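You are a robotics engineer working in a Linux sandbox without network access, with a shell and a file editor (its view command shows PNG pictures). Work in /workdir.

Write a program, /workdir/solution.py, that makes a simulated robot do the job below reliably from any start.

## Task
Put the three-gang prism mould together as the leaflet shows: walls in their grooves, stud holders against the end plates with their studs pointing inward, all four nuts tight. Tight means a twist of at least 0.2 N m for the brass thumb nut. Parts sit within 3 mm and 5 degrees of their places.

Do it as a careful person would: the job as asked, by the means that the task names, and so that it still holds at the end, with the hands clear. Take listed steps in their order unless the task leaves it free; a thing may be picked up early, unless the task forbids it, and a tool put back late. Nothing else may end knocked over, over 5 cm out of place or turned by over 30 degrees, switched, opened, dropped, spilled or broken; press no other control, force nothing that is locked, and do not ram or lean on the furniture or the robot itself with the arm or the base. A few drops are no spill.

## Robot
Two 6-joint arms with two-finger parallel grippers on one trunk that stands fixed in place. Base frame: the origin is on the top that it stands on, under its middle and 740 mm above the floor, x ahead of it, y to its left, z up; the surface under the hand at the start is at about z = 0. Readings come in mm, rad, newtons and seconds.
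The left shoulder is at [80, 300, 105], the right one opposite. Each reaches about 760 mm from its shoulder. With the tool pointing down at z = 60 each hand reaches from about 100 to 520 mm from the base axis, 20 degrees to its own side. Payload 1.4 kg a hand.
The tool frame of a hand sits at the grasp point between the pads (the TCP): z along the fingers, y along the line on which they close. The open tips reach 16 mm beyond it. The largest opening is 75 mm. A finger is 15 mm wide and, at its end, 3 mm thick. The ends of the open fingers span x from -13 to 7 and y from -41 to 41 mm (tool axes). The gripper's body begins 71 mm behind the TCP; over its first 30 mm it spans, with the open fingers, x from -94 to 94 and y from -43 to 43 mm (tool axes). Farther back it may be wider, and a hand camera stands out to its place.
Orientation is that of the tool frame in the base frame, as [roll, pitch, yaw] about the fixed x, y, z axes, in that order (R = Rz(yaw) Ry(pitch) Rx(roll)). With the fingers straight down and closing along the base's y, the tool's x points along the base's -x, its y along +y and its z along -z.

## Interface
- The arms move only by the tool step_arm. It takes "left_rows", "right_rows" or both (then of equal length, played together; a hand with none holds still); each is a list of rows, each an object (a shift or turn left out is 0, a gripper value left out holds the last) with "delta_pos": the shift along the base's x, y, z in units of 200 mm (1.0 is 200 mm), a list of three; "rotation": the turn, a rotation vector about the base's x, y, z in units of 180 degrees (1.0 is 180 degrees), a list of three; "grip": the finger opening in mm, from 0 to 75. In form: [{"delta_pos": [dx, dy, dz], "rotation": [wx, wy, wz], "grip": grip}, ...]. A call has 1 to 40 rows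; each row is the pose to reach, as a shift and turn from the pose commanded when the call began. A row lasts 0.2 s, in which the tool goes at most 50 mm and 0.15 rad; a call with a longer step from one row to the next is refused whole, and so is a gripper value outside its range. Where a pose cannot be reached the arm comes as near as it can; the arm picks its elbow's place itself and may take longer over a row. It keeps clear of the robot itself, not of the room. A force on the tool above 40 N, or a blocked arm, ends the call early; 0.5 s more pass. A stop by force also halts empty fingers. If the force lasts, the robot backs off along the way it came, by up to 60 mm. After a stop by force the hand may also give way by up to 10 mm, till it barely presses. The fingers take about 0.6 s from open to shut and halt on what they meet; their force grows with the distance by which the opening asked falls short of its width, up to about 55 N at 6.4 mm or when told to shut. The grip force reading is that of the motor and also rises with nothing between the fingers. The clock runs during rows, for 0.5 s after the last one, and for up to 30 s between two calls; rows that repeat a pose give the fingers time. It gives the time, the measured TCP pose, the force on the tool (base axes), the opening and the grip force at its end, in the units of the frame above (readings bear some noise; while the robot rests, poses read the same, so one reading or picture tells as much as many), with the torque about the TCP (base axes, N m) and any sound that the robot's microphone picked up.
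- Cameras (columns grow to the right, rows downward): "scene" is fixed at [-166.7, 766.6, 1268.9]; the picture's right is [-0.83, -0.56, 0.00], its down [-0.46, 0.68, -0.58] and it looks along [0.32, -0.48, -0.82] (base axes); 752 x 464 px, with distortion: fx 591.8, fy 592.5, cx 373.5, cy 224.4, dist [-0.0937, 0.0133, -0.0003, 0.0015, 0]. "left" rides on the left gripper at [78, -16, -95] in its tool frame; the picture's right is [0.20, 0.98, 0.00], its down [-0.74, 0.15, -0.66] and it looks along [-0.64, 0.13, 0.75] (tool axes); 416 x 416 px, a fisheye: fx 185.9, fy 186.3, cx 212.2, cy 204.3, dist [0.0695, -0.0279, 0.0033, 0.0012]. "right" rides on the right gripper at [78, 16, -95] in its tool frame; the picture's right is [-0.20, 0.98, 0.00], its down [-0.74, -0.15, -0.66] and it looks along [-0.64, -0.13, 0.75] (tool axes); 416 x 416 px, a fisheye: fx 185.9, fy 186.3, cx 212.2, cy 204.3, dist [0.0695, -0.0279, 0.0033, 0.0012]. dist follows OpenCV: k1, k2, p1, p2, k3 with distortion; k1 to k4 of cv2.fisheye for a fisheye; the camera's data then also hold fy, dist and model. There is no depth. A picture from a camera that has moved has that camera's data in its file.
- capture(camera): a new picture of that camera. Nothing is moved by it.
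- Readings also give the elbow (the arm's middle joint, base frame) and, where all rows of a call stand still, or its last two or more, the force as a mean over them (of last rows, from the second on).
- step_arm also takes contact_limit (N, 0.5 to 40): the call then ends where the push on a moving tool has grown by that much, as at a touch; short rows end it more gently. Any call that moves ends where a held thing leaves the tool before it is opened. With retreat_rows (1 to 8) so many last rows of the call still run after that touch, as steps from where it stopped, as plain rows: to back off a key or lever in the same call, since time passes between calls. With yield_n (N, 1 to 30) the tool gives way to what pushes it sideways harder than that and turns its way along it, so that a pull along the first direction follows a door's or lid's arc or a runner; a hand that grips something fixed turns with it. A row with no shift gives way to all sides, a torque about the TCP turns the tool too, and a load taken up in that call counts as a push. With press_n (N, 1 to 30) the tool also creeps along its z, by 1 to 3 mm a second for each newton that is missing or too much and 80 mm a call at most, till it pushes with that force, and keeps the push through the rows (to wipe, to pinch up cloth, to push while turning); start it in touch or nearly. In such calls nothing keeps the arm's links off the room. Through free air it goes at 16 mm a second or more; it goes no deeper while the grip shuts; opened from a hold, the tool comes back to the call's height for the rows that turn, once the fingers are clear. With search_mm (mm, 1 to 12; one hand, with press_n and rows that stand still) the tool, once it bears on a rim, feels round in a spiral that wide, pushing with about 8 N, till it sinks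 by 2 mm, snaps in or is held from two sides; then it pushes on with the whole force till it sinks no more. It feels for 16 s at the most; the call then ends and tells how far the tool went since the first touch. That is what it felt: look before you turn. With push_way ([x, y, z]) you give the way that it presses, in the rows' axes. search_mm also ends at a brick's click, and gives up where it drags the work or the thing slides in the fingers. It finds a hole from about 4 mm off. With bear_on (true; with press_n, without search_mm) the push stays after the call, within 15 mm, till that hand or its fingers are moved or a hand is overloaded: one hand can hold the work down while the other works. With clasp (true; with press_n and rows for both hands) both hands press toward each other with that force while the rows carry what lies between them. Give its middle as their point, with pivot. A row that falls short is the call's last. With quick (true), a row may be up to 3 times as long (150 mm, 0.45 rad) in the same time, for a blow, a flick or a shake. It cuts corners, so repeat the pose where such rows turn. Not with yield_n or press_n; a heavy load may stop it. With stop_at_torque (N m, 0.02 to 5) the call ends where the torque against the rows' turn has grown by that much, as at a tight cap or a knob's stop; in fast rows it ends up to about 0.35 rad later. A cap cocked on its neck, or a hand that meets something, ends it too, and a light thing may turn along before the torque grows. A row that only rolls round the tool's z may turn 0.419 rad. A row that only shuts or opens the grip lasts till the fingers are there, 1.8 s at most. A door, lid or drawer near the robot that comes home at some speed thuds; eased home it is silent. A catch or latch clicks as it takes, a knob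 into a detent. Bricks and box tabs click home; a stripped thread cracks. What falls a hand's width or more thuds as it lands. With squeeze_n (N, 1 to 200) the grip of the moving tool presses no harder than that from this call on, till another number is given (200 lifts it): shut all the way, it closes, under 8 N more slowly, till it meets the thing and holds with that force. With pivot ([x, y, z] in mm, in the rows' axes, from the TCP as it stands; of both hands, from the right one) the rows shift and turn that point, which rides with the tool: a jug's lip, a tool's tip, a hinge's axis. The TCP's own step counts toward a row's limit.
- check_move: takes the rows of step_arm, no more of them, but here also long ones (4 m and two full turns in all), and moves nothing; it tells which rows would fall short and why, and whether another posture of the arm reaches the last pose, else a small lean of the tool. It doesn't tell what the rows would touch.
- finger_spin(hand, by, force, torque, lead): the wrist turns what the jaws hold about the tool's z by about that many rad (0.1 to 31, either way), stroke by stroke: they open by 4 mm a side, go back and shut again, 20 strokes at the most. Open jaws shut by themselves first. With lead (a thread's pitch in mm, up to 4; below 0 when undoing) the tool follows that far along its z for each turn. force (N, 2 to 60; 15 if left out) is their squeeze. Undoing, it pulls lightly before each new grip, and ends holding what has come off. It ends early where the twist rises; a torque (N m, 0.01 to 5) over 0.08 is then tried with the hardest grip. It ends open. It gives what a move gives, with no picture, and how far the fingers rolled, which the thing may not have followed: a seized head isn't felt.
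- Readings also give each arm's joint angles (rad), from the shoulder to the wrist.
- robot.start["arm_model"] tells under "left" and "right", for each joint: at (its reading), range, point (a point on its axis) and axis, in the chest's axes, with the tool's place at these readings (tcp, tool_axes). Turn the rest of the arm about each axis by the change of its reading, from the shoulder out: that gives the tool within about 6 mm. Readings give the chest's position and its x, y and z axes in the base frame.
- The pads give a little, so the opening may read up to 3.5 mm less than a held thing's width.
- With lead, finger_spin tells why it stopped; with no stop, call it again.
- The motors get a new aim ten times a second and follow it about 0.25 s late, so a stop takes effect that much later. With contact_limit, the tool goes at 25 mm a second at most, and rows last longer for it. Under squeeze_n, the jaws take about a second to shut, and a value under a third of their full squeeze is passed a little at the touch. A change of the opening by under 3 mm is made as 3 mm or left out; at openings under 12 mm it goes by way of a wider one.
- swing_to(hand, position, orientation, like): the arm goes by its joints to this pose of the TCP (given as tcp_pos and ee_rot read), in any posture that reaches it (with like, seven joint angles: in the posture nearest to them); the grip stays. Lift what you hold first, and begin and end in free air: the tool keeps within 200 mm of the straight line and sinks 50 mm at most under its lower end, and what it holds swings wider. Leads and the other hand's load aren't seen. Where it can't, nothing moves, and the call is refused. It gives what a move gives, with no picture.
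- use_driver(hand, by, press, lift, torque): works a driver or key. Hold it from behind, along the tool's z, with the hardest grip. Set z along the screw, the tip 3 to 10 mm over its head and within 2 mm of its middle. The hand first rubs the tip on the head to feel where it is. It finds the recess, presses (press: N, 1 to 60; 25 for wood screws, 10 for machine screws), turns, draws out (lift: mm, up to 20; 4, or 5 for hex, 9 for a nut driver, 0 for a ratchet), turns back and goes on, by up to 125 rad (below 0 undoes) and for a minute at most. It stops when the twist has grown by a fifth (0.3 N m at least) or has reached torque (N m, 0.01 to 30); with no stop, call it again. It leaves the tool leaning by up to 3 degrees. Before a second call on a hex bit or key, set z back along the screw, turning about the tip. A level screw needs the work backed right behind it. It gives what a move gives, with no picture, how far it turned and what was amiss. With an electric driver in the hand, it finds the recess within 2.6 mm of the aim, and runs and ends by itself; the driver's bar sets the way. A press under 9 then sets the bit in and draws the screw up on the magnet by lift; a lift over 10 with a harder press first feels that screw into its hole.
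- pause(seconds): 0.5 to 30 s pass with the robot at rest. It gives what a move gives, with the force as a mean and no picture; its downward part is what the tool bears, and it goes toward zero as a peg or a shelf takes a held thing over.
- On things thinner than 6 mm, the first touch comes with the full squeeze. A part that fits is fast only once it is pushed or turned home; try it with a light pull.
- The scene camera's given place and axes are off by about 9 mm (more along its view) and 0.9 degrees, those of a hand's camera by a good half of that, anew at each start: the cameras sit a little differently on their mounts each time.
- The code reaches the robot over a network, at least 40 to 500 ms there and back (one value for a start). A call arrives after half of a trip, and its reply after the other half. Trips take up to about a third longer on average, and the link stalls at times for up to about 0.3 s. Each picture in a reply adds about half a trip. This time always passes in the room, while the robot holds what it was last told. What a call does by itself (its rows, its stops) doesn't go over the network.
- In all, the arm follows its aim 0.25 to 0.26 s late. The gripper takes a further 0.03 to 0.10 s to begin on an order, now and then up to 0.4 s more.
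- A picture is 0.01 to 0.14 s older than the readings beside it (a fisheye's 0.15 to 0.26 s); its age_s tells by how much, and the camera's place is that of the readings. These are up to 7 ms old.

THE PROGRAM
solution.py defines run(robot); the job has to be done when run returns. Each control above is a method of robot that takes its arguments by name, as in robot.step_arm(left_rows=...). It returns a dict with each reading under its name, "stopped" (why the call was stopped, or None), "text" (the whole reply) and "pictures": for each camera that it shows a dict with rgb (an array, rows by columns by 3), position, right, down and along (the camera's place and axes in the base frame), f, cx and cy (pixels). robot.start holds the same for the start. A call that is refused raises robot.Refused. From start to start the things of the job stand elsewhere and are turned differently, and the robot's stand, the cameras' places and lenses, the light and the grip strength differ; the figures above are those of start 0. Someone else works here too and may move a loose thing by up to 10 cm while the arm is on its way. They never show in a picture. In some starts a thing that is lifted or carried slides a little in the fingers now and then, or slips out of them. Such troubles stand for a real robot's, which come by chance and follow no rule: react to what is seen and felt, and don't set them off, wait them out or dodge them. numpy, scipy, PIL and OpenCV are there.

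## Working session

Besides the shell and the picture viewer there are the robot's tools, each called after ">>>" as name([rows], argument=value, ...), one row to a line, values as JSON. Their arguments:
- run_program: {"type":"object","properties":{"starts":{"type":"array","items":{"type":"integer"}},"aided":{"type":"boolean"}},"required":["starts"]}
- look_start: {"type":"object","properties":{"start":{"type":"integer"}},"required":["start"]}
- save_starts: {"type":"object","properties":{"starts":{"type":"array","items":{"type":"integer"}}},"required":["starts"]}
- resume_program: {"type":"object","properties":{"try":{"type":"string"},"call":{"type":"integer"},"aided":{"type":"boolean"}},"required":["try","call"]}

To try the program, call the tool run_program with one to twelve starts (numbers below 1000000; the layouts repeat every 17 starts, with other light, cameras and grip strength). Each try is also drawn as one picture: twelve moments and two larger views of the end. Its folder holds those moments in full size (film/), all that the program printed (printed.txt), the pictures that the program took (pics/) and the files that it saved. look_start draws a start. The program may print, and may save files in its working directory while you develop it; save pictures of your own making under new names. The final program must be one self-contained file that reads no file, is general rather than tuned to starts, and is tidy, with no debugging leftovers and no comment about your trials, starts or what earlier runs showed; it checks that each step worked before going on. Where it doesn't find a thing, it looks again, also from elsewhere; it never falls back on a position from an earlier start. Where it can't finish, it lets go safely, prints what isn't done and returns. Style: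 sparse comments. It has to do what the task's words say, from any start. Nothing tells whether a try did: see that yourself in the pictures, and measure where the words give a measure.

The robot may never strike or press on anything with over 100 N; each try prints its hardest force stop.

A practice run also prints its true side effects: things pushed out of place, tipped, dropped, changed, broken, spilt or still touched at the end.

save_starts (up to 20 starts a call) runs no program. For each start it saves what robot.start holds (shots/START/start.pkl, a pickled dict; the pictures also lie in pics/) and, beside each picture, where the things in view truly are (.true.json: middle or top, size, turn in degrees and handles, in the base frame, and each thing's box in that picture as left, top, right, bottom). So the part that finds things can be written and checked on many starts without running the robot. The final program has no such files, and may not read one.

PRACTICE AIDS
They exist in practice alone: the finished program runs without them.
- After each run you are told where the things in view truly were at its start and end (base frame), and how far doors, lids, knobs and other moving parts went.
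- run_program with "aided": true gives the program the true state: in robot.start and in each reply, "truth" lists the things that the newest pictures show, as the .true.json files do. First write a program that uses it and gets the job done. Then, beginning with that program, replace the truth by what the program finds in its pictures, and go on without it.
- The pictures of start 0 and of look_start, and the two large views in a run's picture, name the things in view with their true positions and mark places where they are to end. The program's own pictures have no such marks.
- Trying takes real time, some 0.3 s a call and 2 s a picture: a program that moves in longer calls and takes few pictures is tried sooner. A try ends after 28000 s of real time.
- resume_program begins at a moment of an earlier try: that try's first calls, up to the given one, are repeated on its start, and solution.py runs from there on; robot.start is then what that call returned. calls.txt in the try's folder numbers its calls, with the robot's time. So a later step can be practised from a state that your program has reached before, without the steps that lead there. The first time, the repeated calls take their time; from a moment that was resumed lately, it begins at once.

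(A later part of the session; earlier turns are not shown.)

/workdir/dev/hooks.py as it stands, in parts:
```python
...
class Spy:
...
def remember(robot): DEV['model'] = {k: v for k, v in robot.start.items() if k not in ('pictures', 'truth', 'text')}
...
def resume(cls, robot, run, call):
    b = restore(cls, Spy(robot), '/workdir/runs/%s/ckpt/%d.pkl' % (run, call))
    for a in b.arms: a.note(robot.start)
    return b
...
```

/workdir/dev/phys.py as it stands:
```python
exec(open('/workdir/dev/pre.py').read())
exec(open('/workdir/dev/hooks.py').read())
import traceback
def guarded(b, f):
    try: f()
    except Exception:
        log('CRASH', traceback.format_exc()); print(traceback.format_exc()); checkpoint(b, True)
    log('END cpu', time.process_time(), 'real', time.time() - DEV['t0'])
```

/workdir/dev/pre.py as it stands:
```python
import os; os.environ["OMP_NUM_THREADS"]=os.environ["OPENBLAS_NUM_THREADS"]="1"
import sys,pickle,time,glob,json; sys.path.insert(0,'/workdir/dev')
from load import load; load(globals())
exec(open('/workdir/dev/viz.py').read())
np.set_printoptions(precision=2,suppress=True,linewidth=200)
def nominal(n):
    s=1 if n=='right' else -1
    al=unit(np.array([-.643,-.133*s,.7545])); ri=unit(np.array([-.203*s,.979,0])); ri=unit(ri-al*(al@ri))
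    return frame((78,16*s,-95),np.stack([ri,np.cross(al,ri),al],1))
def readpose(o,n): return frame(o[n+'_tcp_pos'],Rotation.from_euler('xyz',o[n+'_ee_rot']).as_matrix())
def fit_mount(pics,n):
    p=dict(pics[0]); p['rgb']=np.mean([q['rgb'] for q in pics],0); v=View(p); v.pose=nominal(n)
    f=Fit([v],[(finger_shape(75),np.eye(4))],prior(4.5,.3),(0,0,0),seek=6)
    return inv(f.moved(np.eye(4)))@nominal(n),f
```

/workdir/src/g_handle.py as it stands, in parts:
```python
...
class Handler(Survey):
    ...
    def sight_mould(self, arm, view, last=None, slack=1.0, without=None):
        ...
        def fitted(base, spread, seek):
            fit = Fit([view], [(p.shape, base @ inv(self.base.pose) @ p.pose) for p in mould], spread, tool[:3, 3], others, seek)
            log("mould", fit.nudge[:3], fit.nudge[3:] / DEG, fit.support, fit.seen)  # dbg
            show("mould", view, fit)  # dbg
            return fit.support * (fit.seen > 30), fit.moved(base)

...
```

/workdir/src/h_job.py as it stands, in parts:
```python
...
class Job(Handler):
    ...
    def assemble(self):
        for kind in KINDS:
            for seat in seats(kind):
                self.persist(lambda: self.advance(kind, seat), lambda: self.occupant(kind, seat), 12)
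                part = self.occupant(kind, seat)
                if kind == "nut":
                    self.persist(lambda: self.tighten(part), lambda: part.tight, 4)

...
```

```bash
cd /workdir; sed -i 's/others, seek)$/others, seek=seek)/' src/g_handle.py; sed -i "s/print(traceback.format_exc()); /print(traceback.format_exc()[-400:]); /" dev/phys.py; grep -v "route\|adjust\|weighed" runs/030_start34/log.txt | cut -c1-150 | sed -n '8,70p'
```

```text
[46 90s] leaflet [585.49 -63.95 136.34] [-1.06 -3.53 -1.18  0.01 -0.   -0.01] 0.97 102.38
[46 90s] bench -4.00 624 492 240
[48 94s] explore 38.14 212.54
[48 94s] bench -2.00 648 528 216
[51 104s] explore 27.46 188.95
[51 104s] bench -1.00 648 564 216
[53 111s] explore 25.53 169.43
[53 111s] bench -2.00 648 564 372
[56 118s] explore 18.85 172.72
[56 118s] bench -2.00 648 564 372
[58 124s] explore 18.13 147.36
[58 124s] bench -2.00 648 564 384
[60 128s] explore 16.30 132.23
[60 128s] bench -2.00 648 564 384
[62 135s] explore 14.60 113.61
[62 135s] bench -2.00 648 564 384
[65 144s] explore 14.07 100.03
[65 144s] bench -2.00 648 564 372
[67 148s] explore 15.43 72.02
[67 148s] bench -2.00 648 576 372
[69 155s] explore 12.15 57.27
[69 155s] bench 1.00 648 564 396
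[72 167s] explore 6.83 51.44
[72 167s] bench 1.00 648 564 396
[75 178s] explore 6.79 40.24
[75 178s] bench 1.00 648 564 396
[77 182s] explore 6.27 31.19
[77 182s] bench 1.00 648 564 396
[80 193s] explore 3.88 26.39
[80 193s] bench 1.00 648 564 396
[83 201s] explore 3.77 22.94
[83 201s] bench 1.00 648 564 396
[86 209s] explore 3.59 18.42
[86 209s] bench 1.00 648 564 396
[88 214s] explore 4.11 13.28
[88 214s] bench 1.00 648 564 396
[88 214s] rack [0.12, 0.13, 0.13, 0.14, 0.15, 0.16, 0.23, 0.33]
[88 214s] found wall [268. 264.   0.]
[88 214s] found nut [153.  -7.   0.]
[88 214s] found nut [231.  -1.   0.]
[88 214s] found wall [328. 222.   0.]
[88 214s] found nut [130.  48.   0.]
[88 214s] found nut [ 164. -126.    0.]
[88 214s] found wall [431. 247.   0.]
[88 214s] found holder [ 300. -340.    8.]
[88 214s] found wall [188. 248.   0.]
[88 214s] found holder [ 228. -337.    8.]
[88 214s] found bar [ 379. -408.    0.]
[88 214s] found holder [ 303. -280.    8.]
[88 214s] found holder [ 231. -276.    8.]
[88 214s] found end [232. 383.   0.]
[88 214s] found end [449. 467.   0.]
[88 214s] found holder [ 307. -220.    8.]
[88 214s] found bar [ 283. -563.    0.]
[88 214s] found holder [ 235. -219.    8.]
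[88 214s] CHECKPOINT 88
[88 214s] PLAN end 1.56 left [449.21 467.12   0.  ] [-0.1   0.   -0.99] [386.35  60.38  10.  ] True [ inf 1.56]
[91 253s] review wall False 0.38 [0.7] 76.45 [-0.63  1.42 -4.02]
[91 253s] review end True 0.94 [0.83, 0.65] 145.54 [ 0.54 -3.69 -3.93]
[91 253s] sight end [ 0.06 -0.01 -4.02] [ 0.13  0.51 -0.01] 0.96 146.02
[92 255s]   reach [ 1.12  0.58 -0.93  0.1  -0.08  0.12]
[93 255s] sight end [-0.05  0.36 -0.32] [-0.07 -0.02 -0.03] 0.94 155.04
[94 257s]   reach [ 0.08  0.2  -1.19  0.01 -0.01  0.03]
```

```bash
cd /workdir; cat > dev/res.sh <<'E'
#!/bin/bash
# res.sh run call [python statement]
cat > /workdir/solution.py <<EOF
exec(open('/workdir/dev/phys.py').read())
def run(robot):
    b = resume(Job, robot, '$1', $2)
    guarded(b, lambda: ${3:-b.assemble()})
EOF
E
cat > dev/full.sh <<'E'
#!/bin/bash
cat > /workdir/solution.py <<EOF
exec(open('/workdir/dev/phys.py').read())
def run(robot):
    remember(robot); b = Job(Spy(robot))
    guarded(b, b.work)
EOF
E
chmod +x dev/*.sh; dev/res.sh 030_start34 88
```

```text
(no output)
```

>>> resume_program(try="030_start34", call=88)

```text
start 34: the program ran to its end; ended at 2068 s after 1007 calls; force stops 0; side effects: gang nut is still touched; picture: runs/031_start34/film.png
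truly, at the start (base frame, mm): studded base plate middle [385.0, -34.0, 34.0], turned -96.0 degrees; grooved end plate middle [460.0, 462.0, 20.0], turned 65.0 degrees; grooved end plate middle [245.0, 380.0, 20.0], turned -90.0 degrees; mould wall middle [199.0, 246.0, 20.0], turned -115.0 degrees; mould wall middle [278.0, 263.0, 20.0], turned -80.0 degrees; mould wall middle [338.0, 222.0, 20.0], turned -91.0 degrees; mould wall middle [442.0, 245.0, 20.0], turned 120.0 degrees; brass stud holder middle [244.0, -222.0, 28.0], turned -93.0 degrees; brass stud holder middle [241.0, -282.0, 28.0], turned -93.0 degrees; brass stud holder middle [238.0, -342.0, 28.0], turned -93.0 degrees; brass stud holder middle [316.0, -211.0, 28.0], turned 87.0 degrees; brass stud holder middle [313.0, -271.0, 28.0], turned 87.0 degrees; brass stud holder middle [310.0, -331.0, 28.0], turned 87.0 degrees; blue clamp bar middle [388.0, -407.0, 5.0], turned -91.0 degrees; blue clamp bar middle [295.0, -561.0, 5.0], turned 117.0 degrees; brass thumb nut middle [138.0, 49.0, 8.0], turned 83.0 degrees
truly, at the end (base frame, mm): studded base plate middle [385.0, -34.0, 34.0], turned -96.0 degrees; grooved end plate middle [395.0, 61.0, 30.0], turned 84.0 degrees; grooved end plate middle [376.0, -129.0, 30.0], turned -96.0 degrees; mould wall middle [311.0, -26.0, 30.0], turned 84.0 degrees; mould wall middle [461.0, -40.0, 30.0], turned 84.0 degrees; mould wall middle [411.0, -36.0, 30.0], turned -96.0 degrees; mould wall middle [361.0, -31.0, 30.0], turned 84.0 degrees; brass stud holder middle [444.0, 36.0, 30.0], turned -96.0 degrees; brass stud holder middle [344.0, 48.0, 30.0], turned -96.0 degrees; brass stud holder middle [327.0, -105.0, 30.0], turned 84.0 degrees; brass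 stud holder middle [377.0, -110.0, 30.0], turned 84.0 degrees; brass stud holder middle [393.0, 42.0, 30.0], turned -95.0 degrees; brass stud holder middle [428.0, -114.0, 30.0], turned 84.0 degrees; blue clamp bar middle [396.0, 60.0, 55.0], turned -95.0 degrees; blue clamp bar middle [376.0, -129.0, 55.0], turned 84.0 degrees; brass thumb nut middle [345.0, 66.0, 68.0], turned -178.0 degrees
             ~~~~~~~~~~^^
  File "/workdir/src/h_job.py", line 212, in assemble
    self.persist(lambda: self.advance(kind, seat), lambda: self.occupant(kind, seat), 12)
    ~~~~~~~~~~~~^^^^^^^^^^^^^^^^^^^^^^^^^^^^^^^^^^^^^^^^^^^^^^^^^^^^^^^^^^^^^^^^^^^^^^^^^
  File "/workdir/src/h_job.py", line 207, in persist
    raise Stuck(trouble)
<run_path>.Stuck: there is no place to put the thumb nut down
```

```bash
cd /workdir; grep -E "PLAN|TROUBLE|RESULT|PINCH|STOPPED|LOST|MOVED|PULL|TIGHTEN|cpu" runs/031_start34/log.txt | cut -c1-150
```

```text
[88 0s] PLAN end 1.56 left [449.21 467.12   0.  ] [-0.1   0.   -0.99] [386.35  60.38  10.  ] True [ inf 1.56]
[110 255s] RESULT end 0 0 [-0.61 -0.96 -0.48] [-0.34  0.38 -0.07]
[112 259s] PLAN end 6.37 left [232.18 382.99   0.  ] [ 0.1   0.   -0.99] [170. -60.   0.] False [ inf 6.37]
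[135 295s] PLAN end 1.32 right [171.25 -64.92   0.  ] [ 0.  0. -1.] [ 367.88 -128.72   10.  ] True [1.32]
[161 340s] RESULT end 0 0 [ 0.06 -0.78  1.04] [-0.01 -0.9   0.4 ]
[163 344s] PLAN wall 7.29 left [267.67 266.72   0.  ] [ 0.  0. -1.] [140. 120.   0.] False [12.1  12.2  12.35 12.23  7.31  7.29  7.35]
[185 386s] PLAN wall 2.52 right [138.33 121.04   0.  ] [ 0.21  0.   -0.98] [451.76 -41.47  10.  ] True [12.1   2.52 12.35 12.22]
[207 426s] RESULT wall 0 0 [-0.44  0.38  0.58] [-1.08 -0.15  0.28]
[209 430s] PLAN wall 3.00 left [328.88 221.64   0.  ] [ 0.21  0.   -0.98] [401.99 -36.6   10.  ] True [3.   3.   3.12]
[240 482s] RESULT wall 0 0 [-0.32 -0.19  0.25] [-0.55  0.45 -0.23]
[242 486s] PLAN wall 1.64 left [432.81 243.81   0.  ] [ 0.1   0.   -0.99] [352.23 -31.74  10.  ] True [1.64 1.7 ]
[271 530s] RESULT wall 0 0 [-0.03  0.05 -0.22] [-0.72  0.79 -0.55]
[273 534s] PLAN wall 1.42 left [188.95 247.69   0.  ] [ 0.  0. -1.] [302.47 -26.88  10.  ] True [1.42]
[294 575s] RESULT wall 0 0 [ 0.32 -0.44 -1.38] [-0.19  0.26 -0.13]
[296 579s] PLAN holder 6.01 right [ 235.26 -219.03    8.  ] [-0.41  0.   -0.91] [434.07  34.61  10.  ] True [ inf  inf  inf 6.01  inf  inf]
[321 621s] RESULT holder 0 0 [-1.63 -0.71 -0.04] [-0.44 -0.19  0.47]
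[331 639s] PINCH 21.50
[333 642s] PLAN holder 6.79 right [ 303.47 -280.23    8.  ] [ 0.1   0.   -0.99] [140. -60.   0.] False [ inf  inf  inf  inf  inf 6.79 6.79 6.79]
[356 683s] PLAN holder 2.10 left [140.74 -56.85   0.  ] [-0.1   0.   -0.99] [384.31  39.48  10.  ] True [2.1 inf inf inf inf]
[380 727s] RESULT holder 0 0 [ 1.15  0.05 -0.32] [0.13 0.52 0.1 ]
[390 744s] PINCH 21.50
[392 748s] PLAN holder 3.43 right [ 232.67 -276.41    8.  ] [-0.1   0.   -0.99] [334.55  44.34  10.  ] True [4.09 4.12 3.43 6.18]
[419 791s] RESULT holder 0 0 [-2.    2.91  0.9 ] [ 4.99 -0.85  0.24]
[429 810s] PINCH 21.50
[431 813s] PLAN holder 2.06 right [ 302.01 -340.97    8.  ] [ 0.1   0.   -0.99] [ 419.68 -112.69   10.  ] True [2.06 2.06  inf]
[456 852s] RESULT holder 0 0 [-1.18  0.51  0.79] [-0.78 -0.74  0.72]
[464 868s] PINCH 21.50
[466 871s] PLAN holder 1.90 right [ 307.31 -218.14    8.  ] [ 0.  0. -1.] [ 369.92 -107.82   10.  ] True [1.9 inf]
[494 910s] RESULT holder 0 0 [-1.72 -2.31  1.79] [-0.74 -0.86  0.22]
[504 929s] PINCH 21.50
[506 932s] PLAN holder 6.60 right [ 229.2  -337.09    8.  ] [ 0.  0. -1.] [ 260. -480.    0.] False [inf 6.6]
[524 960s] PLAN holder 1.69 right [ 259.12 -480.58    0.  ] [ 0.  0. -1.] [ 320.15 -102.96   10.  ] True [1.69]
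[549 1004s] RESULT holder 0 0 [-2.01 -1.26  0.56] [ 0.7  -0.6   0.26]
[558 1021s] PINCH 21.80
[560 1024s] PLAN bar 5.19 right [ 376.65 -406.74    0.  ] [ 0.31  0.   -0.95] [386.35  60.38  50.  ] True [5.27 5.19]
[582 1060s] RESULT bar 0 0 [ 1.27 -2.36 19.37] [ 0.13 -1.32  0.3 ]
[594 1082s] RESULT bar 1 0 [ 1.87 -3.41 19.23] [ 0.16 -1.    0.54]
[610 1108s] RESULT bar 2 0 [0.36 1.54 1.97] [ 0.06 -1.46  0.48]
[612 1112s] PLAN bar 2.59 right [ 285.04 -560.48    0.  ] [ 0.  0. -1.] [ 367.88 -128.72   50.  ] True [2.59]
[635 1152s] RESULT bar 0 0 [ 0.08 -0.39  2.23] [ 0.94 -0.53 -0.17]
[637 1155s] PLAN nut 2.03 left [128.94  45.01   0.  ] [ 0.1   0.   -0.99] [336.59  65.24  60.  ] True [2.22 2.03 2.04 2.05]
[661 1198s] RESULT nut 0 [-0.03  0.22  7.16] [ 0.42  0.5  -0.33]
[663 1203s] PULL 0.47 [-2.7  5.1 -8.4] 12
[666 1208s] TIGHTEN left 3.14 [ 0.1   0.   -0.99]
[713 1340s] STOPPED stopped in row 3 (left hand): the torque grew by the amount asked; the commanded pose is now the measured one
[727 1357s] PLAN nut 3.18 left [153.19 -12.51   0.  ] [ 0.21  0.   -0.98] [436.11  55.51  60.  ] True [3.24 3.18 3.18]
[748 1393s] RESULT nut 0 [-0.69 -0.48  5.94] [-0.49  0.6  -0.35]
[750 1398s] PULL -0.06 [-24.5  13.9 -10.2] 11
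[753 1402s] TIGHTEN left 1.75 [ 0.21  0.   -0.98]
[836 1606s] STOPPED stopped in row 3 (left hand): the torque grew by the amount asked; the commanded pose is now the measured one
[862 1637s] PLAN nut 1.93 right [ 161.6  -128.24    0.  ] [ 0.  0. -1.] [ 318.11 -123.86   60.  ] True [1.93 1.94]
[883 1672s] TROUBLE the right arm refused a move (row 1 steps farther than a row can; nothing moved)
[893 1690s] PLAN nut 1.93 right [ 259.85 -479.15    0.  ] [ 0.  0. -1.] [ 318.11 -123.86   60.  ] True [1.93 1.94]
[914 1732s] TROUBLE the right arm refused a move (row 1 steps farther than a row can; nothing moved)
[925 1749s] PLAN nut 1.93 right [199.77 -90.9    0.  ] [ 0.  0. -1.] [ 318.11 -123.86   60.  ] True [1.93 1.95]
[948 1782s] RESULT nut 0 [-0.03  0.05  6.62] [-0.39  0.32  0.9 ]
[950 1787s] PULL 0.64 [-2.9 -1.4 -7.7] 12
[953 1791s] TIGHTEN right 3.14 [ 0.  0. -1.]
[999 1929s] STOPPED stopped in row 3 (right hand): the torque grew by the amount asked; the commanded pose is now the measured one
[1025 1959s] PLAN nut 2.33 right [230.5   -1.13   0.  ] [ 0.1   0.   -0.99] [ 417.64 -133.59   60.  ] True [2.33]
[1049 1995s] RESULT nut 0 [-2.89  0.31  9.46] [-0.5   1.99  0.62]
[1059 2011s] RESULT nut 1 [ 0.3   0.32 11.48] [-0.06 -0.54  0.26]
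[1071 2030s] RESULT nut 2 [-0.21 -0.27 11.54] [-0.14 -0.88  0.34]
[1081 2047s] RESULT nut 3 [ 1.36 -1.39 11.25] [-0.44 -0.98  0.43]
[1082 2049s] TROUBLE a thumb nut does not catch its thread
[1083 2051s] TROUBLE there is no place to put the thumb nut down
[1084 2052s] TROUBLE there is no place to put the thumb nut down
[1085 2054s] TROUBLE there is no place to put the thumb nut down
[1086 2056s] TROUBLE there is no place to put the thumb nut down
[1087 2058s] TROUBLE there is no place to put the thumb nut down
[1088 2059s] TROUBLE there is no place to put the thumb nut down
[1089 2061s] TROUBLE there is no place to put the thumb nut down
[1090 2063s] TROUBLE there is no place to put the thumb nut down
[1091 2065s] TROUBLE there is no place to put the thumb nut down
[1092 2066s] TROUBLE there is no place to put the thumb nut down
[1093 2068s] TROUBLE there is no place to put the thumb nut down
[1093 2068s] END cpu 92.06 real 3552.93
```

```bash
cd /workdir; ls runs/031_start34/pics | wc -l; ls runs/031_start34/dbg/*.jpg | wc -l; awk '{print $3}' runs/031_start34/calls.txt | sort | uniq -c | sort -rn | head; sed -n '100,104p' runs/031_start34/calls.txt | cut -c1-200; ls -l --time-style=+%T runs/031_start34/ckpt | awk '{print $6,$7}' | sort | tr '\n' ' '; nproc; free -m | head -2; uptime
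```

```text
492
382
   1093 s
100 235.2 s step_arm
101 239.3 s step_arm
102 240.5 s step_arm
103 240.7 s capture
104 243.1 s step_arm
  06:43:44 112.pkl 06:44:30 135.pkl 06:45:36 163.pkl 06:46:18 185.pkl 06:47:24 209.pkl 06:48:42 242.pkl 06:49:51 273.pkl 06:50:56 296.pkl 06:52:27 333.pkl 06:53:14 356.pkl 06:54:33 392.pkl 06:56:05 431.pkl 06:57:24 466.pkl 06:58:56 506.pkl 06:59:29 524.pkl 07:01:05 560.pkl 07:03:43 612.pkl 07:04:56 637.pkl 07:06:44 666.pkl 07:13:09 727.pkl 07:14:42 753.pkl 07:23:45 862.pkl 07:24:29 883.pkl 07:25:42 914.pkl 07:27:41 953.pkl 07:35:32 1025.pkl 07:38:59 1082.pkl 07:39:01 1083.pkl 07:39:04 1084.pkl 07:39:07 1085.pkl 07:39:10 1086.pkl 07:39:13 1087.pkl 07:39:16 1088.pkl 07:39:19 1089.pkl 07:39:22 1090.pkl 07:39:25 1091.pkl 07:39:28 1092.pkl 07:39:31 1093.pkl 2
               total        used        free      shared  buff/cache   available
Mem:            3984         358        3556          13         297        3626
 07:41:14 up  4:39,  0 users,  load average: 0.12, 0.05, 0.01
```

```bash
cd /workdir; awk -F'[][ ]' '$2>=661 && $2<=727' runs/031_start34/log.txt | grep -v "reach\|route\|TEXT" | cut -c1-190; awk -F'[][ ]' '$2>=836 && $2<=862' runs/031_start34/log.txt | grep  "snug\|STROKE\|height" | cut -c1-190
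```

```text
[661 1198s] held [ 0.59  0.13 -0.25 -0.02 -0.28  0.  ] 0.82 37.63 at [ 1.02  0.27 19.85]
[661 1198s] mould [-0.23 -0.33  0.29] [ 0.05 -0.14 -0.08] 0.82 479.48
[661 1198s] OFFSET [-0.03  0.22  7.16] [ 0.42  0.5  -0.33] [ 1.1 -0.5 -0.2]
[661 1198s] RESULT nut 0 [-0.03  0.22  7.16] [ 0.42  0.5  -0.33]
[663 1203s] PULL 0.47 [-2.7  5.1 -8.4] 12
[666 1208s] CHECKPOINT 666
[666 1208s] TIGHTEN left 3.14 [ 0.1   0.   -0.99]
[669 1215s] mould [ 1.27  1.78 -0.71] [-0.06  0.01  0.16] 0.80 538.70
[669 1215s] nut height [-0.13  0.22  6.15] 0.81 56.30
[672 1219s] mould [-1.31 -1.32 -0.1 ] [-0.01 -0.39 -0.18] 0.82 446.40
[672 1219s] nut height [0.03 0.05 6.64] 0.81 59.82
[674 1226s] STROKE 0 False 6.64 0.09 [ 0.  -0.4  0.3] 24.80 [ -4. -15.  11.   3.   9. -11.]
[677 1236s] STROKE 1 False 6.14 0.09 [ 1.4 -2.  -0.4] 24.80 [ -3. -12.   7.   5.   5.  -6.]
[680 1246s] STROKE 2 False 5.64 0.08 [ 0.2 -0.8 -0.3] 24.80 [ -2. -11.   8.   5.   8.  -8.]
[683 1256s] STROKE 3 False 5.14 0.06 [ 2.1 -3.1  0.5] 24.80 [ -1. -18.  16.  -0.  14. -11.]
[687 1263s] mould [ 0.97  1.45 -0.25] [ 0.15 -0.01  0.27] 0.83 451.30
[687 1263s] nut height [ 0.04 -0.01  4.61] 0.85 59.84
[689 1270s] STROKE 4 False 4.61 0.08 [ 0.6 -1.9  1.4] 24.80 [ -3. -10.  12.   3.  18.  -7.]
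[692 1280s] STROKE 5 False 4.11 0.10 [ 1.4 -2.   0.7] 24.80 [ -6. -14.  11.   5.  18. -14.]
[695 1290s] STROKE 6 False 3.61 0.09 [ 0.6 -2.1  0.7] 24.80 [ -4.  -9.   4.   9.  19. -11.]
[698 1300s] STROKE 7 False 3.11 0.07 [ 2.6 -3.9  1.9] 24.40 [-4. -9.  6.  8. 22. -7.]
[702 1307s] mould [-1.07 -1.2  -0.8 ] [-0.03 -0.01 -0.18] 0.83 447.08
[702 1307s] nut height [ 0.09 -0.06  2.81] 0.87 57.99
[704 1313s] STROKE 8 False 2.81 0.09 [ 3.6 -4.2  2.1] 24.80 [-3. -8. 13.  1. 18. -8.]
[707 1323s] STROKE 9 False 2.31 0.04 [ 3.3 -3.6  0.3] 24.80 [ -1. -17.  14.   1.  11. -15.]
[710 1333s] STROKE 10 False 1.81 0.09 [ 2.6 -3.4  0.6] 24.80 [ 2. -9.  7.  9. 11. -6.]
[713 1340s] STOPPED stopped in row 3 (left hand): the torque grew by the amount asked; the commanded pose is now the measured one
[714 1341s] STROKE 11 True 1.31 0.05 [-0.5  0.8 -0.2] 24.80 [-0.  1. -2.  2. -1.  2.]
[718 1345s] mould [-0.13 -0.32  0.22] [ 0.03 -0.04 -0.15] 0.83 438.22
[718 1345s] nut height [ 0.03 -0.07  1.32] 0.77 59.81
[722 1350s]   snug 0.08 0.24 [0.07, 0.16, 0.24] [ 1.7 -1.4  0.5] 24.80 -0.03 [  7.94  -6.29  -3.95  10.78   5.79 -42.3 ]
[723 1352s]   snug 0.13 0.37 [-0.03, 0.14, 0.37] [-1.1  2.2 -0.2] 24.80 -0.07 [  8.28  -4.    -7.97  11.64   5.32 -49.94]
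[724 1353s]   snug 0.15 0.38 [0.1, 0.25, 0.38] [-1.3  1.3 -0.5] 24.80 -0.09 [  8.44  -2.92  -9.09  12.97   4.84 -51.24]
[725 1354s]   snug 0.17 0.46 [-0.02, 0.03, 0.46] [ 2.3 -2.2 -0.2] 24.80 -0.11 [  8.64  -3.9   -5.94  12.52   5.34 -47.78]
[727 1357s] CHECKPOINT 727
[727 1357s] PLAN nut 3.18 left [153.19 -12.51   0.  ] [ 0.21  0.   -0.98] [436.11  55.51  60.  ] True [3.24 3.18 3.18]
[837 1607s] STROKE 20 True 0.01 0.02 [0.8 0.2 0.3] 25.20 [ 0. -0.  1. -0. -1.  1.]
[841 1612s] nut height [-0.05 -0.08 -0.06] 0.83 60.12
[845 1617s]   snug 0.08 0.20 [0.0, -0.03, 0.2] [ 0.2 -0.9 -0.1] 24.80 -0.04 [  2.1  -13.67  -8.86  -8.94 -13.37 -29.98]
[846 1618s]   snug 0.14 0.38 [-0.05, -0.03, 0.36] [ 5.4 -3.4 -0.6] 24.80 -0.09 [  2.22 -15.36  -4.85 -12.09 -14.1  -36.51]
[847 1620s]   snug 0.16 0.34 [0.03, -0.04, 0.33] [ 3.  -1.7 -0.7] 24.80 -0.11 [  2.89 -16.35  -4.08 -12.37 -13.47 -36.93]
[848 1621s]   snug 0.18 0.35 [0.32, 0.17, 0.34] [ 1.8 -1.9  0.7] 24.80 -0.13 [  2.97 -17.33  -2.16 -14.58 -13.71 -40.82]
[849 1622s]   snug 0.20 0.38 [0.21, 0.08, 0.38] [ 1.3 -2.4 -0.6] 24.80 -0.15 [  3.14 -17.89  -1.43 -15.07 -13.5  -45.31]
[850 1623s]   snug 0.22 0.41 [0.26, 0.12, 0.4] [ 1.8 -2.3  0.3] 24.80 -0.17 [  3.37 -18.29  -0.4  -15.7  -13.12 -42.78]
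[851 1624s]   snug 0.24 0.43 [0.23, 0.15, 0.43] [ 1.5 -1.4  0.2] 24.80 -0.19 [  3.5  -19.04   0.82 -16.94 -12.8  -45.98]
[852 1625s]   snug 0.26 0.40 [0.26, 0.12, 0.39] [ 2.2 -1.3 -0.2] 24.80 -0.21 [  3.71 -19.43   1.47 -16.55 -12.67 -41.78]
[853 1626s]   snug 0.28 0.34 [0.23, 0.16, 0.33] [ 2.3 -2.3  0.3] 24.80 -0.23 [  4.01 -19.95   2.15 -16.33 -12.45 -42.46]
[854 1628s]   snug 0.30 0.32 [0.18, 0.08, 0.32] [ 0.7 -0.4  0.1] 24.40 -0.26 [  4.   -20.55   3.51 -16.74 -11.58 -39.2 ]
[855 1629s]   snug 0.33 0.22 [0.22, 0.11, 0.22] [ 1.6 -0.8  0.4] 24.40 -0.30 [  3.41 -21.39   4.77 -14.79 -10.57 -24.64]
[856 1630s]   snug 0.38 0.27 [0.17, 0.12, 0.27] [ 1.9 -1.5 -0.6] 24.40 -0.34 [  4.17 -22.96   7.22 -16.39 -11.01 -28.34]
[857 1631s]   snug 0.42 0.32 [0.21, 0.14, 0.31] [ 2.1 -1.6  0.5] 24.10 -0.37 [  3.44 -23.83   8.6  -16.69 -13.14 -35.71]
[858 1632s]   snug 0.45 0.30 [0.36, 0.17, 0.3] [ 1.8 -2.9  0.7] 24.10 -0.40 [  3.8  -24.71  10.03 -17.9  -13.89 -42.46]
[859 1633s]   snug 0.48 0.40 [0.31, 0.09, 0.39] [ 5.2 -3.9  0.6] 24.10 -0.42 [  4.45 -25.02  10.73 -17.19 -14.65 -45.48]
[860 1634s]   snug 0.50 0.47 [0.22, 0.12, 0.46] [ 5.4 -4.4  0.4] 24.10 -0.44 [  4.37 -24.82  10.25 -16.75 -15.11 -47.23]
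```

```bash
cd /workdir; ls; wc -l src/*.py dev/*; cat dev/full.sh dev/res.sh; cat dev/hooks.py dev/phys.py
```

```text
dev
pics
runs
shots
solution.py
src
start0
tmp
    168 src/a_geometry.py
    179 src/b_shapes.py
    301 src/c_view.py
    149 src/cc_hunt.py
    176 src/d_arm.py
    122 src/e_plan.py
    220 src/f_bench.py
    329 src/fa_survey.py
    313 src/g_handle.py
    224 src/h_job.py
      0 dev/__pycache__
     44 dev/exp.py
      7 dev/full.sh
     26 dev/geo0.py
     84 dev/hooks.py
      3 dev/lg.sh
      6 dev/load.py
      8 dev/phys.py
     14 dev/pre.py
      8 dev/res.sh
     13 dev/sheet.py
     22 dev/truth.py
     40 dev/viz.py
   2456 total
#!/bin/bash
cat > /workdir/solution.py <<EOF
exec(open('/workdir/dev/phys.py').read())
def run(robot):
    remember(robot); b = Job(Spy(robot))
    guarded(b, b.work)
EOF
#!/bin/bash
# res.sh run call [python statement]
cat > /workdir/solution.py <<EOF
exec(open('/workdir/dev/phys.py').read())
def run(robot):
    b = resume(Job, robot, '$1', $2)
    guarded(b, lambda: ${3:-b.assemble()})
EOF
# development hooks: logging, annotated pictures, checkpoints
import os, pickle, time, re
cv2.setNumThreads(1)
np.set_printoptions(precision=2, suppress=True, linewidth=200, legacy='1.25')
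DEV = dict(calls=0, t=0.0, n=0, t0=time.time(), trace=[])
def fmt(a): return '%.2f' % a if isinstance(a, (float, np.floating)) else str(a)
def log(*a):
    with open('log.txt', 'a') as f: print('[%d %.0fs]' % (DEV['calls'], DEV['t']), *map(fmt, a), file=f)
def pack(view):
    d = {k: v for k, v in vars(view).items() if k not in ('image', 'fields', 'rgb', 'mask', 'clear', 'cache', 'open', 'colours')}
    d['rgb'] = cv2.imencode('.png', view.rgb)[1]; d['mask'] = cv2.imencode('.png', view.mask)[1]; d['clear'] = cv2.imencode('.png', view.clear)[1]; d['open'] = cv2.imencode('.png', view.open)[1]; return d
def unpack(d):
    v = View.__new__(View); vars(v).update(d); v.rgb = cv2.imdecode(d['rgb'], 1); v.mask = cv2.imdecode(d['mask'], 0); v.clear = cv2.imdecode(d.get('clear', d['mask']), 0); v.hand = d.get('hand', []); v.open = cv2.imdecode(d.get('open', d['mask']), 0)
    v.image = v.rgb.astype(np.float32); v.fields = {}; v.colours = {}; v.cache = {}; return v
def show(tag, view, *fits, parts=(), **extra):
    os.makedirs('dbg', exist_ok=True); DEV['n'] += 1
    name = 'dbg/%04d_%s' % (DEV['calls'], tag.replace(' ', '_'))
    while os.path.exists(name + '.jpg'): name += '+'
    im = up(view.rgb, 2)
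    for f in fits:
        for k, e in enumerate(f.edges):
            if e.view is view: draw_fit(im, f, 2, k)
    draw_parts(im, view, list(parts), 2)
    label(im, name[4:] + ' ' + ' '.join('%.2f/%d' % (f.support, f.seen) for f in fits))
    cv2.imwrite(name + '.jpg', im, [cv2.IMWRITE_JPEG_QUALITY, 88])
    pickle.dump(dict(view=pack(view), fits=[dict(f.args, nudge=f.nudge) for f in fits], **extra), open(name + '.pkl', 'wb'))
_fit_init = Fit.__init__
def _init(self, views, parts, spread, pivot, others=(), **kw):
    _fit_init(self, views, parts, spread, pivot, others, **kw)
    name = lambda s: next((k for k, v in SHAPES.items() if v is s), None)
    self.args = dict(parts=[(name(s), T) for s, T in parts], spread=spread, pivot=pivot, others=[(name(s), T) for s, T in others], kw=kw)
Fit.__init__ = _init
class Spy:
    def __init__(s, robot): s._r = robot; s.start = robot.start; s.Refused = robot.Refused
    def __getattr__(s, k):
        f = getattr(s._r, k)
        def call(**kw):
            o = f(**kw); DEV['calls'] += 1; DEV['t'] = o.get('t', DEV['t'])
            if o.get('truth'): DEV['truth'] = o['truth']
            if o.get('stopped'): log('STOPPED', o['stopped'])
            extra = [l for l in o.get('text', '').split('\n') if l and not re.match(r'(t:|left_|right_|chest |left joints|right joints|truth|picture|\[image)', l)]
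            if extra and k != 'capture': log('TEXT', ' | '.join(extra)[:600])
            return o
        return call
def checkpoint(job, views=False):
    r = job.robot; job.robot = None
    for a in job.arms: a.robot = None
    import copy
    state = dict(calls=DEV['calls'], arms=[{k: v for k, v in vars(a).items() if k not in ('chain', 'part', 'reply', 'view')} for a in job.arms],
                 holds=[job.parts.index(a.part) if a.part else None for a in job.arms],
                 parts=[{k: v for k, v in vars(p).items() if k != 'shape'} for p in job.parts],
                 model=DEV['model'], views=[pack(v) for v in job.views] if views else [], rest={k: v for k, v in vars(job).items() if k not in ('robot', 'arms', 'parts', 'base', 'leaflet', 'sightings', 'views')})
    os.makedirs('ckpt', exist_ok=True); pickle.dump(state, open('ckpt/%d.pkl' % DEV['calls'], 'wb'))
    job.robot = r
    for a in job.arms: a.robot = r
    log('CHECKPOINT', DEV['calls'])
def restore(cls, robot, path):
    st = pickle.load(open(path, 'rb')); robot.start = dict(robot.start, **st['model']); DEV['model'] = st['model']
    job = cls(robot); DEV['calls'] = st['calls']; job.unseen = []; vars(job).update(st['rest']); job.views = [unpack(d) for d in st.get('views', [])]
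    for d in st['parts']:
        p = Part(d['kind'], d['pose']); vars(p).update(d); job.parts.append(p)
    job.base = [p for p in job.parts if p.kind == 'base'][0]; job.leaflet = [p for p in job.parts if p.kind == 'leaflet'][0]
    for a, d, h in zip(job.arms, st['arms'], st['holds']):
        vars(a).update(d); a.robot = robot; a.view = View(pickle.load(open('/workdir/shots/0/start.pkl', 'rb'))['pictures'][a.name]); mask_hand(a.view, a.mount, 75); a.part = None if h is None else job.parts[h]
    return job
def remember(robot): DEV['model'] = {k: v for k, v in robot.start.items() if k not in ('pictures', 'truth', 'text')}
def truth_world(job, things):
    for k, T, t in truth_parts(things):
        if k == 'base' and T[1, 0] < 0: T = T @ frame(turn=Z * np.pi)
        job.parts.append(Part(k, T))
    job.base = [p for p in job.parts if p.kind == 'base'][0]
    job.parts.append(Part('leaflet', job.base.pose @ frame((0, -125, 0), Z * np.pi) @ frame(turn=X * 60 * DEG) @ frame((0, 150, 0))))

def resume(cls, robot, run, call):
    b = restore(cls, Spy(robot), '/workdir/runs/%s/ckpt/%d.pkl' % (run, call))
    for a in b.arms: a.note(robot.start)
    return b
def refit(path, k=0, **kw):
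    d = pickle.load(open(path, 'rb')); v = unpack(d['view']); f = d['fits'][k]; S = lambda l: [(SHAPES[n], T) for n, T in l]
    return v, Fit([v], S(f['parts']), f['spread'], f['pivot'], S(f['others']), **dict(f['kw'], **kw)), d
def offline(cls, run, call):
    class R: start = pickle.load(open('/workdir/shots/0/start.pkl', 'rb')); Refused = Exception
    globals()['log'] = lambda *a: print(*map(fmt, a))
    return restore(cls, R(), '/workdir/runs/%s/ckpt/%d.pkl' % (run, call))
exec(open('/workdir/dev/pre.py').read())
exec(open('/workdir/dev/hooks.py').read())
import traceback
def guarded(b, f):
    try: f()
    except Exception:
        log('CRASH', traceback.format_exc()); print(traceback.format_exc()[-400:]); checkpoint(b, True)
    log('END cpu', time.process_time(), 'real', time.time() - DEV['t0'])wc: dev/__pycache__: Is a directory
```

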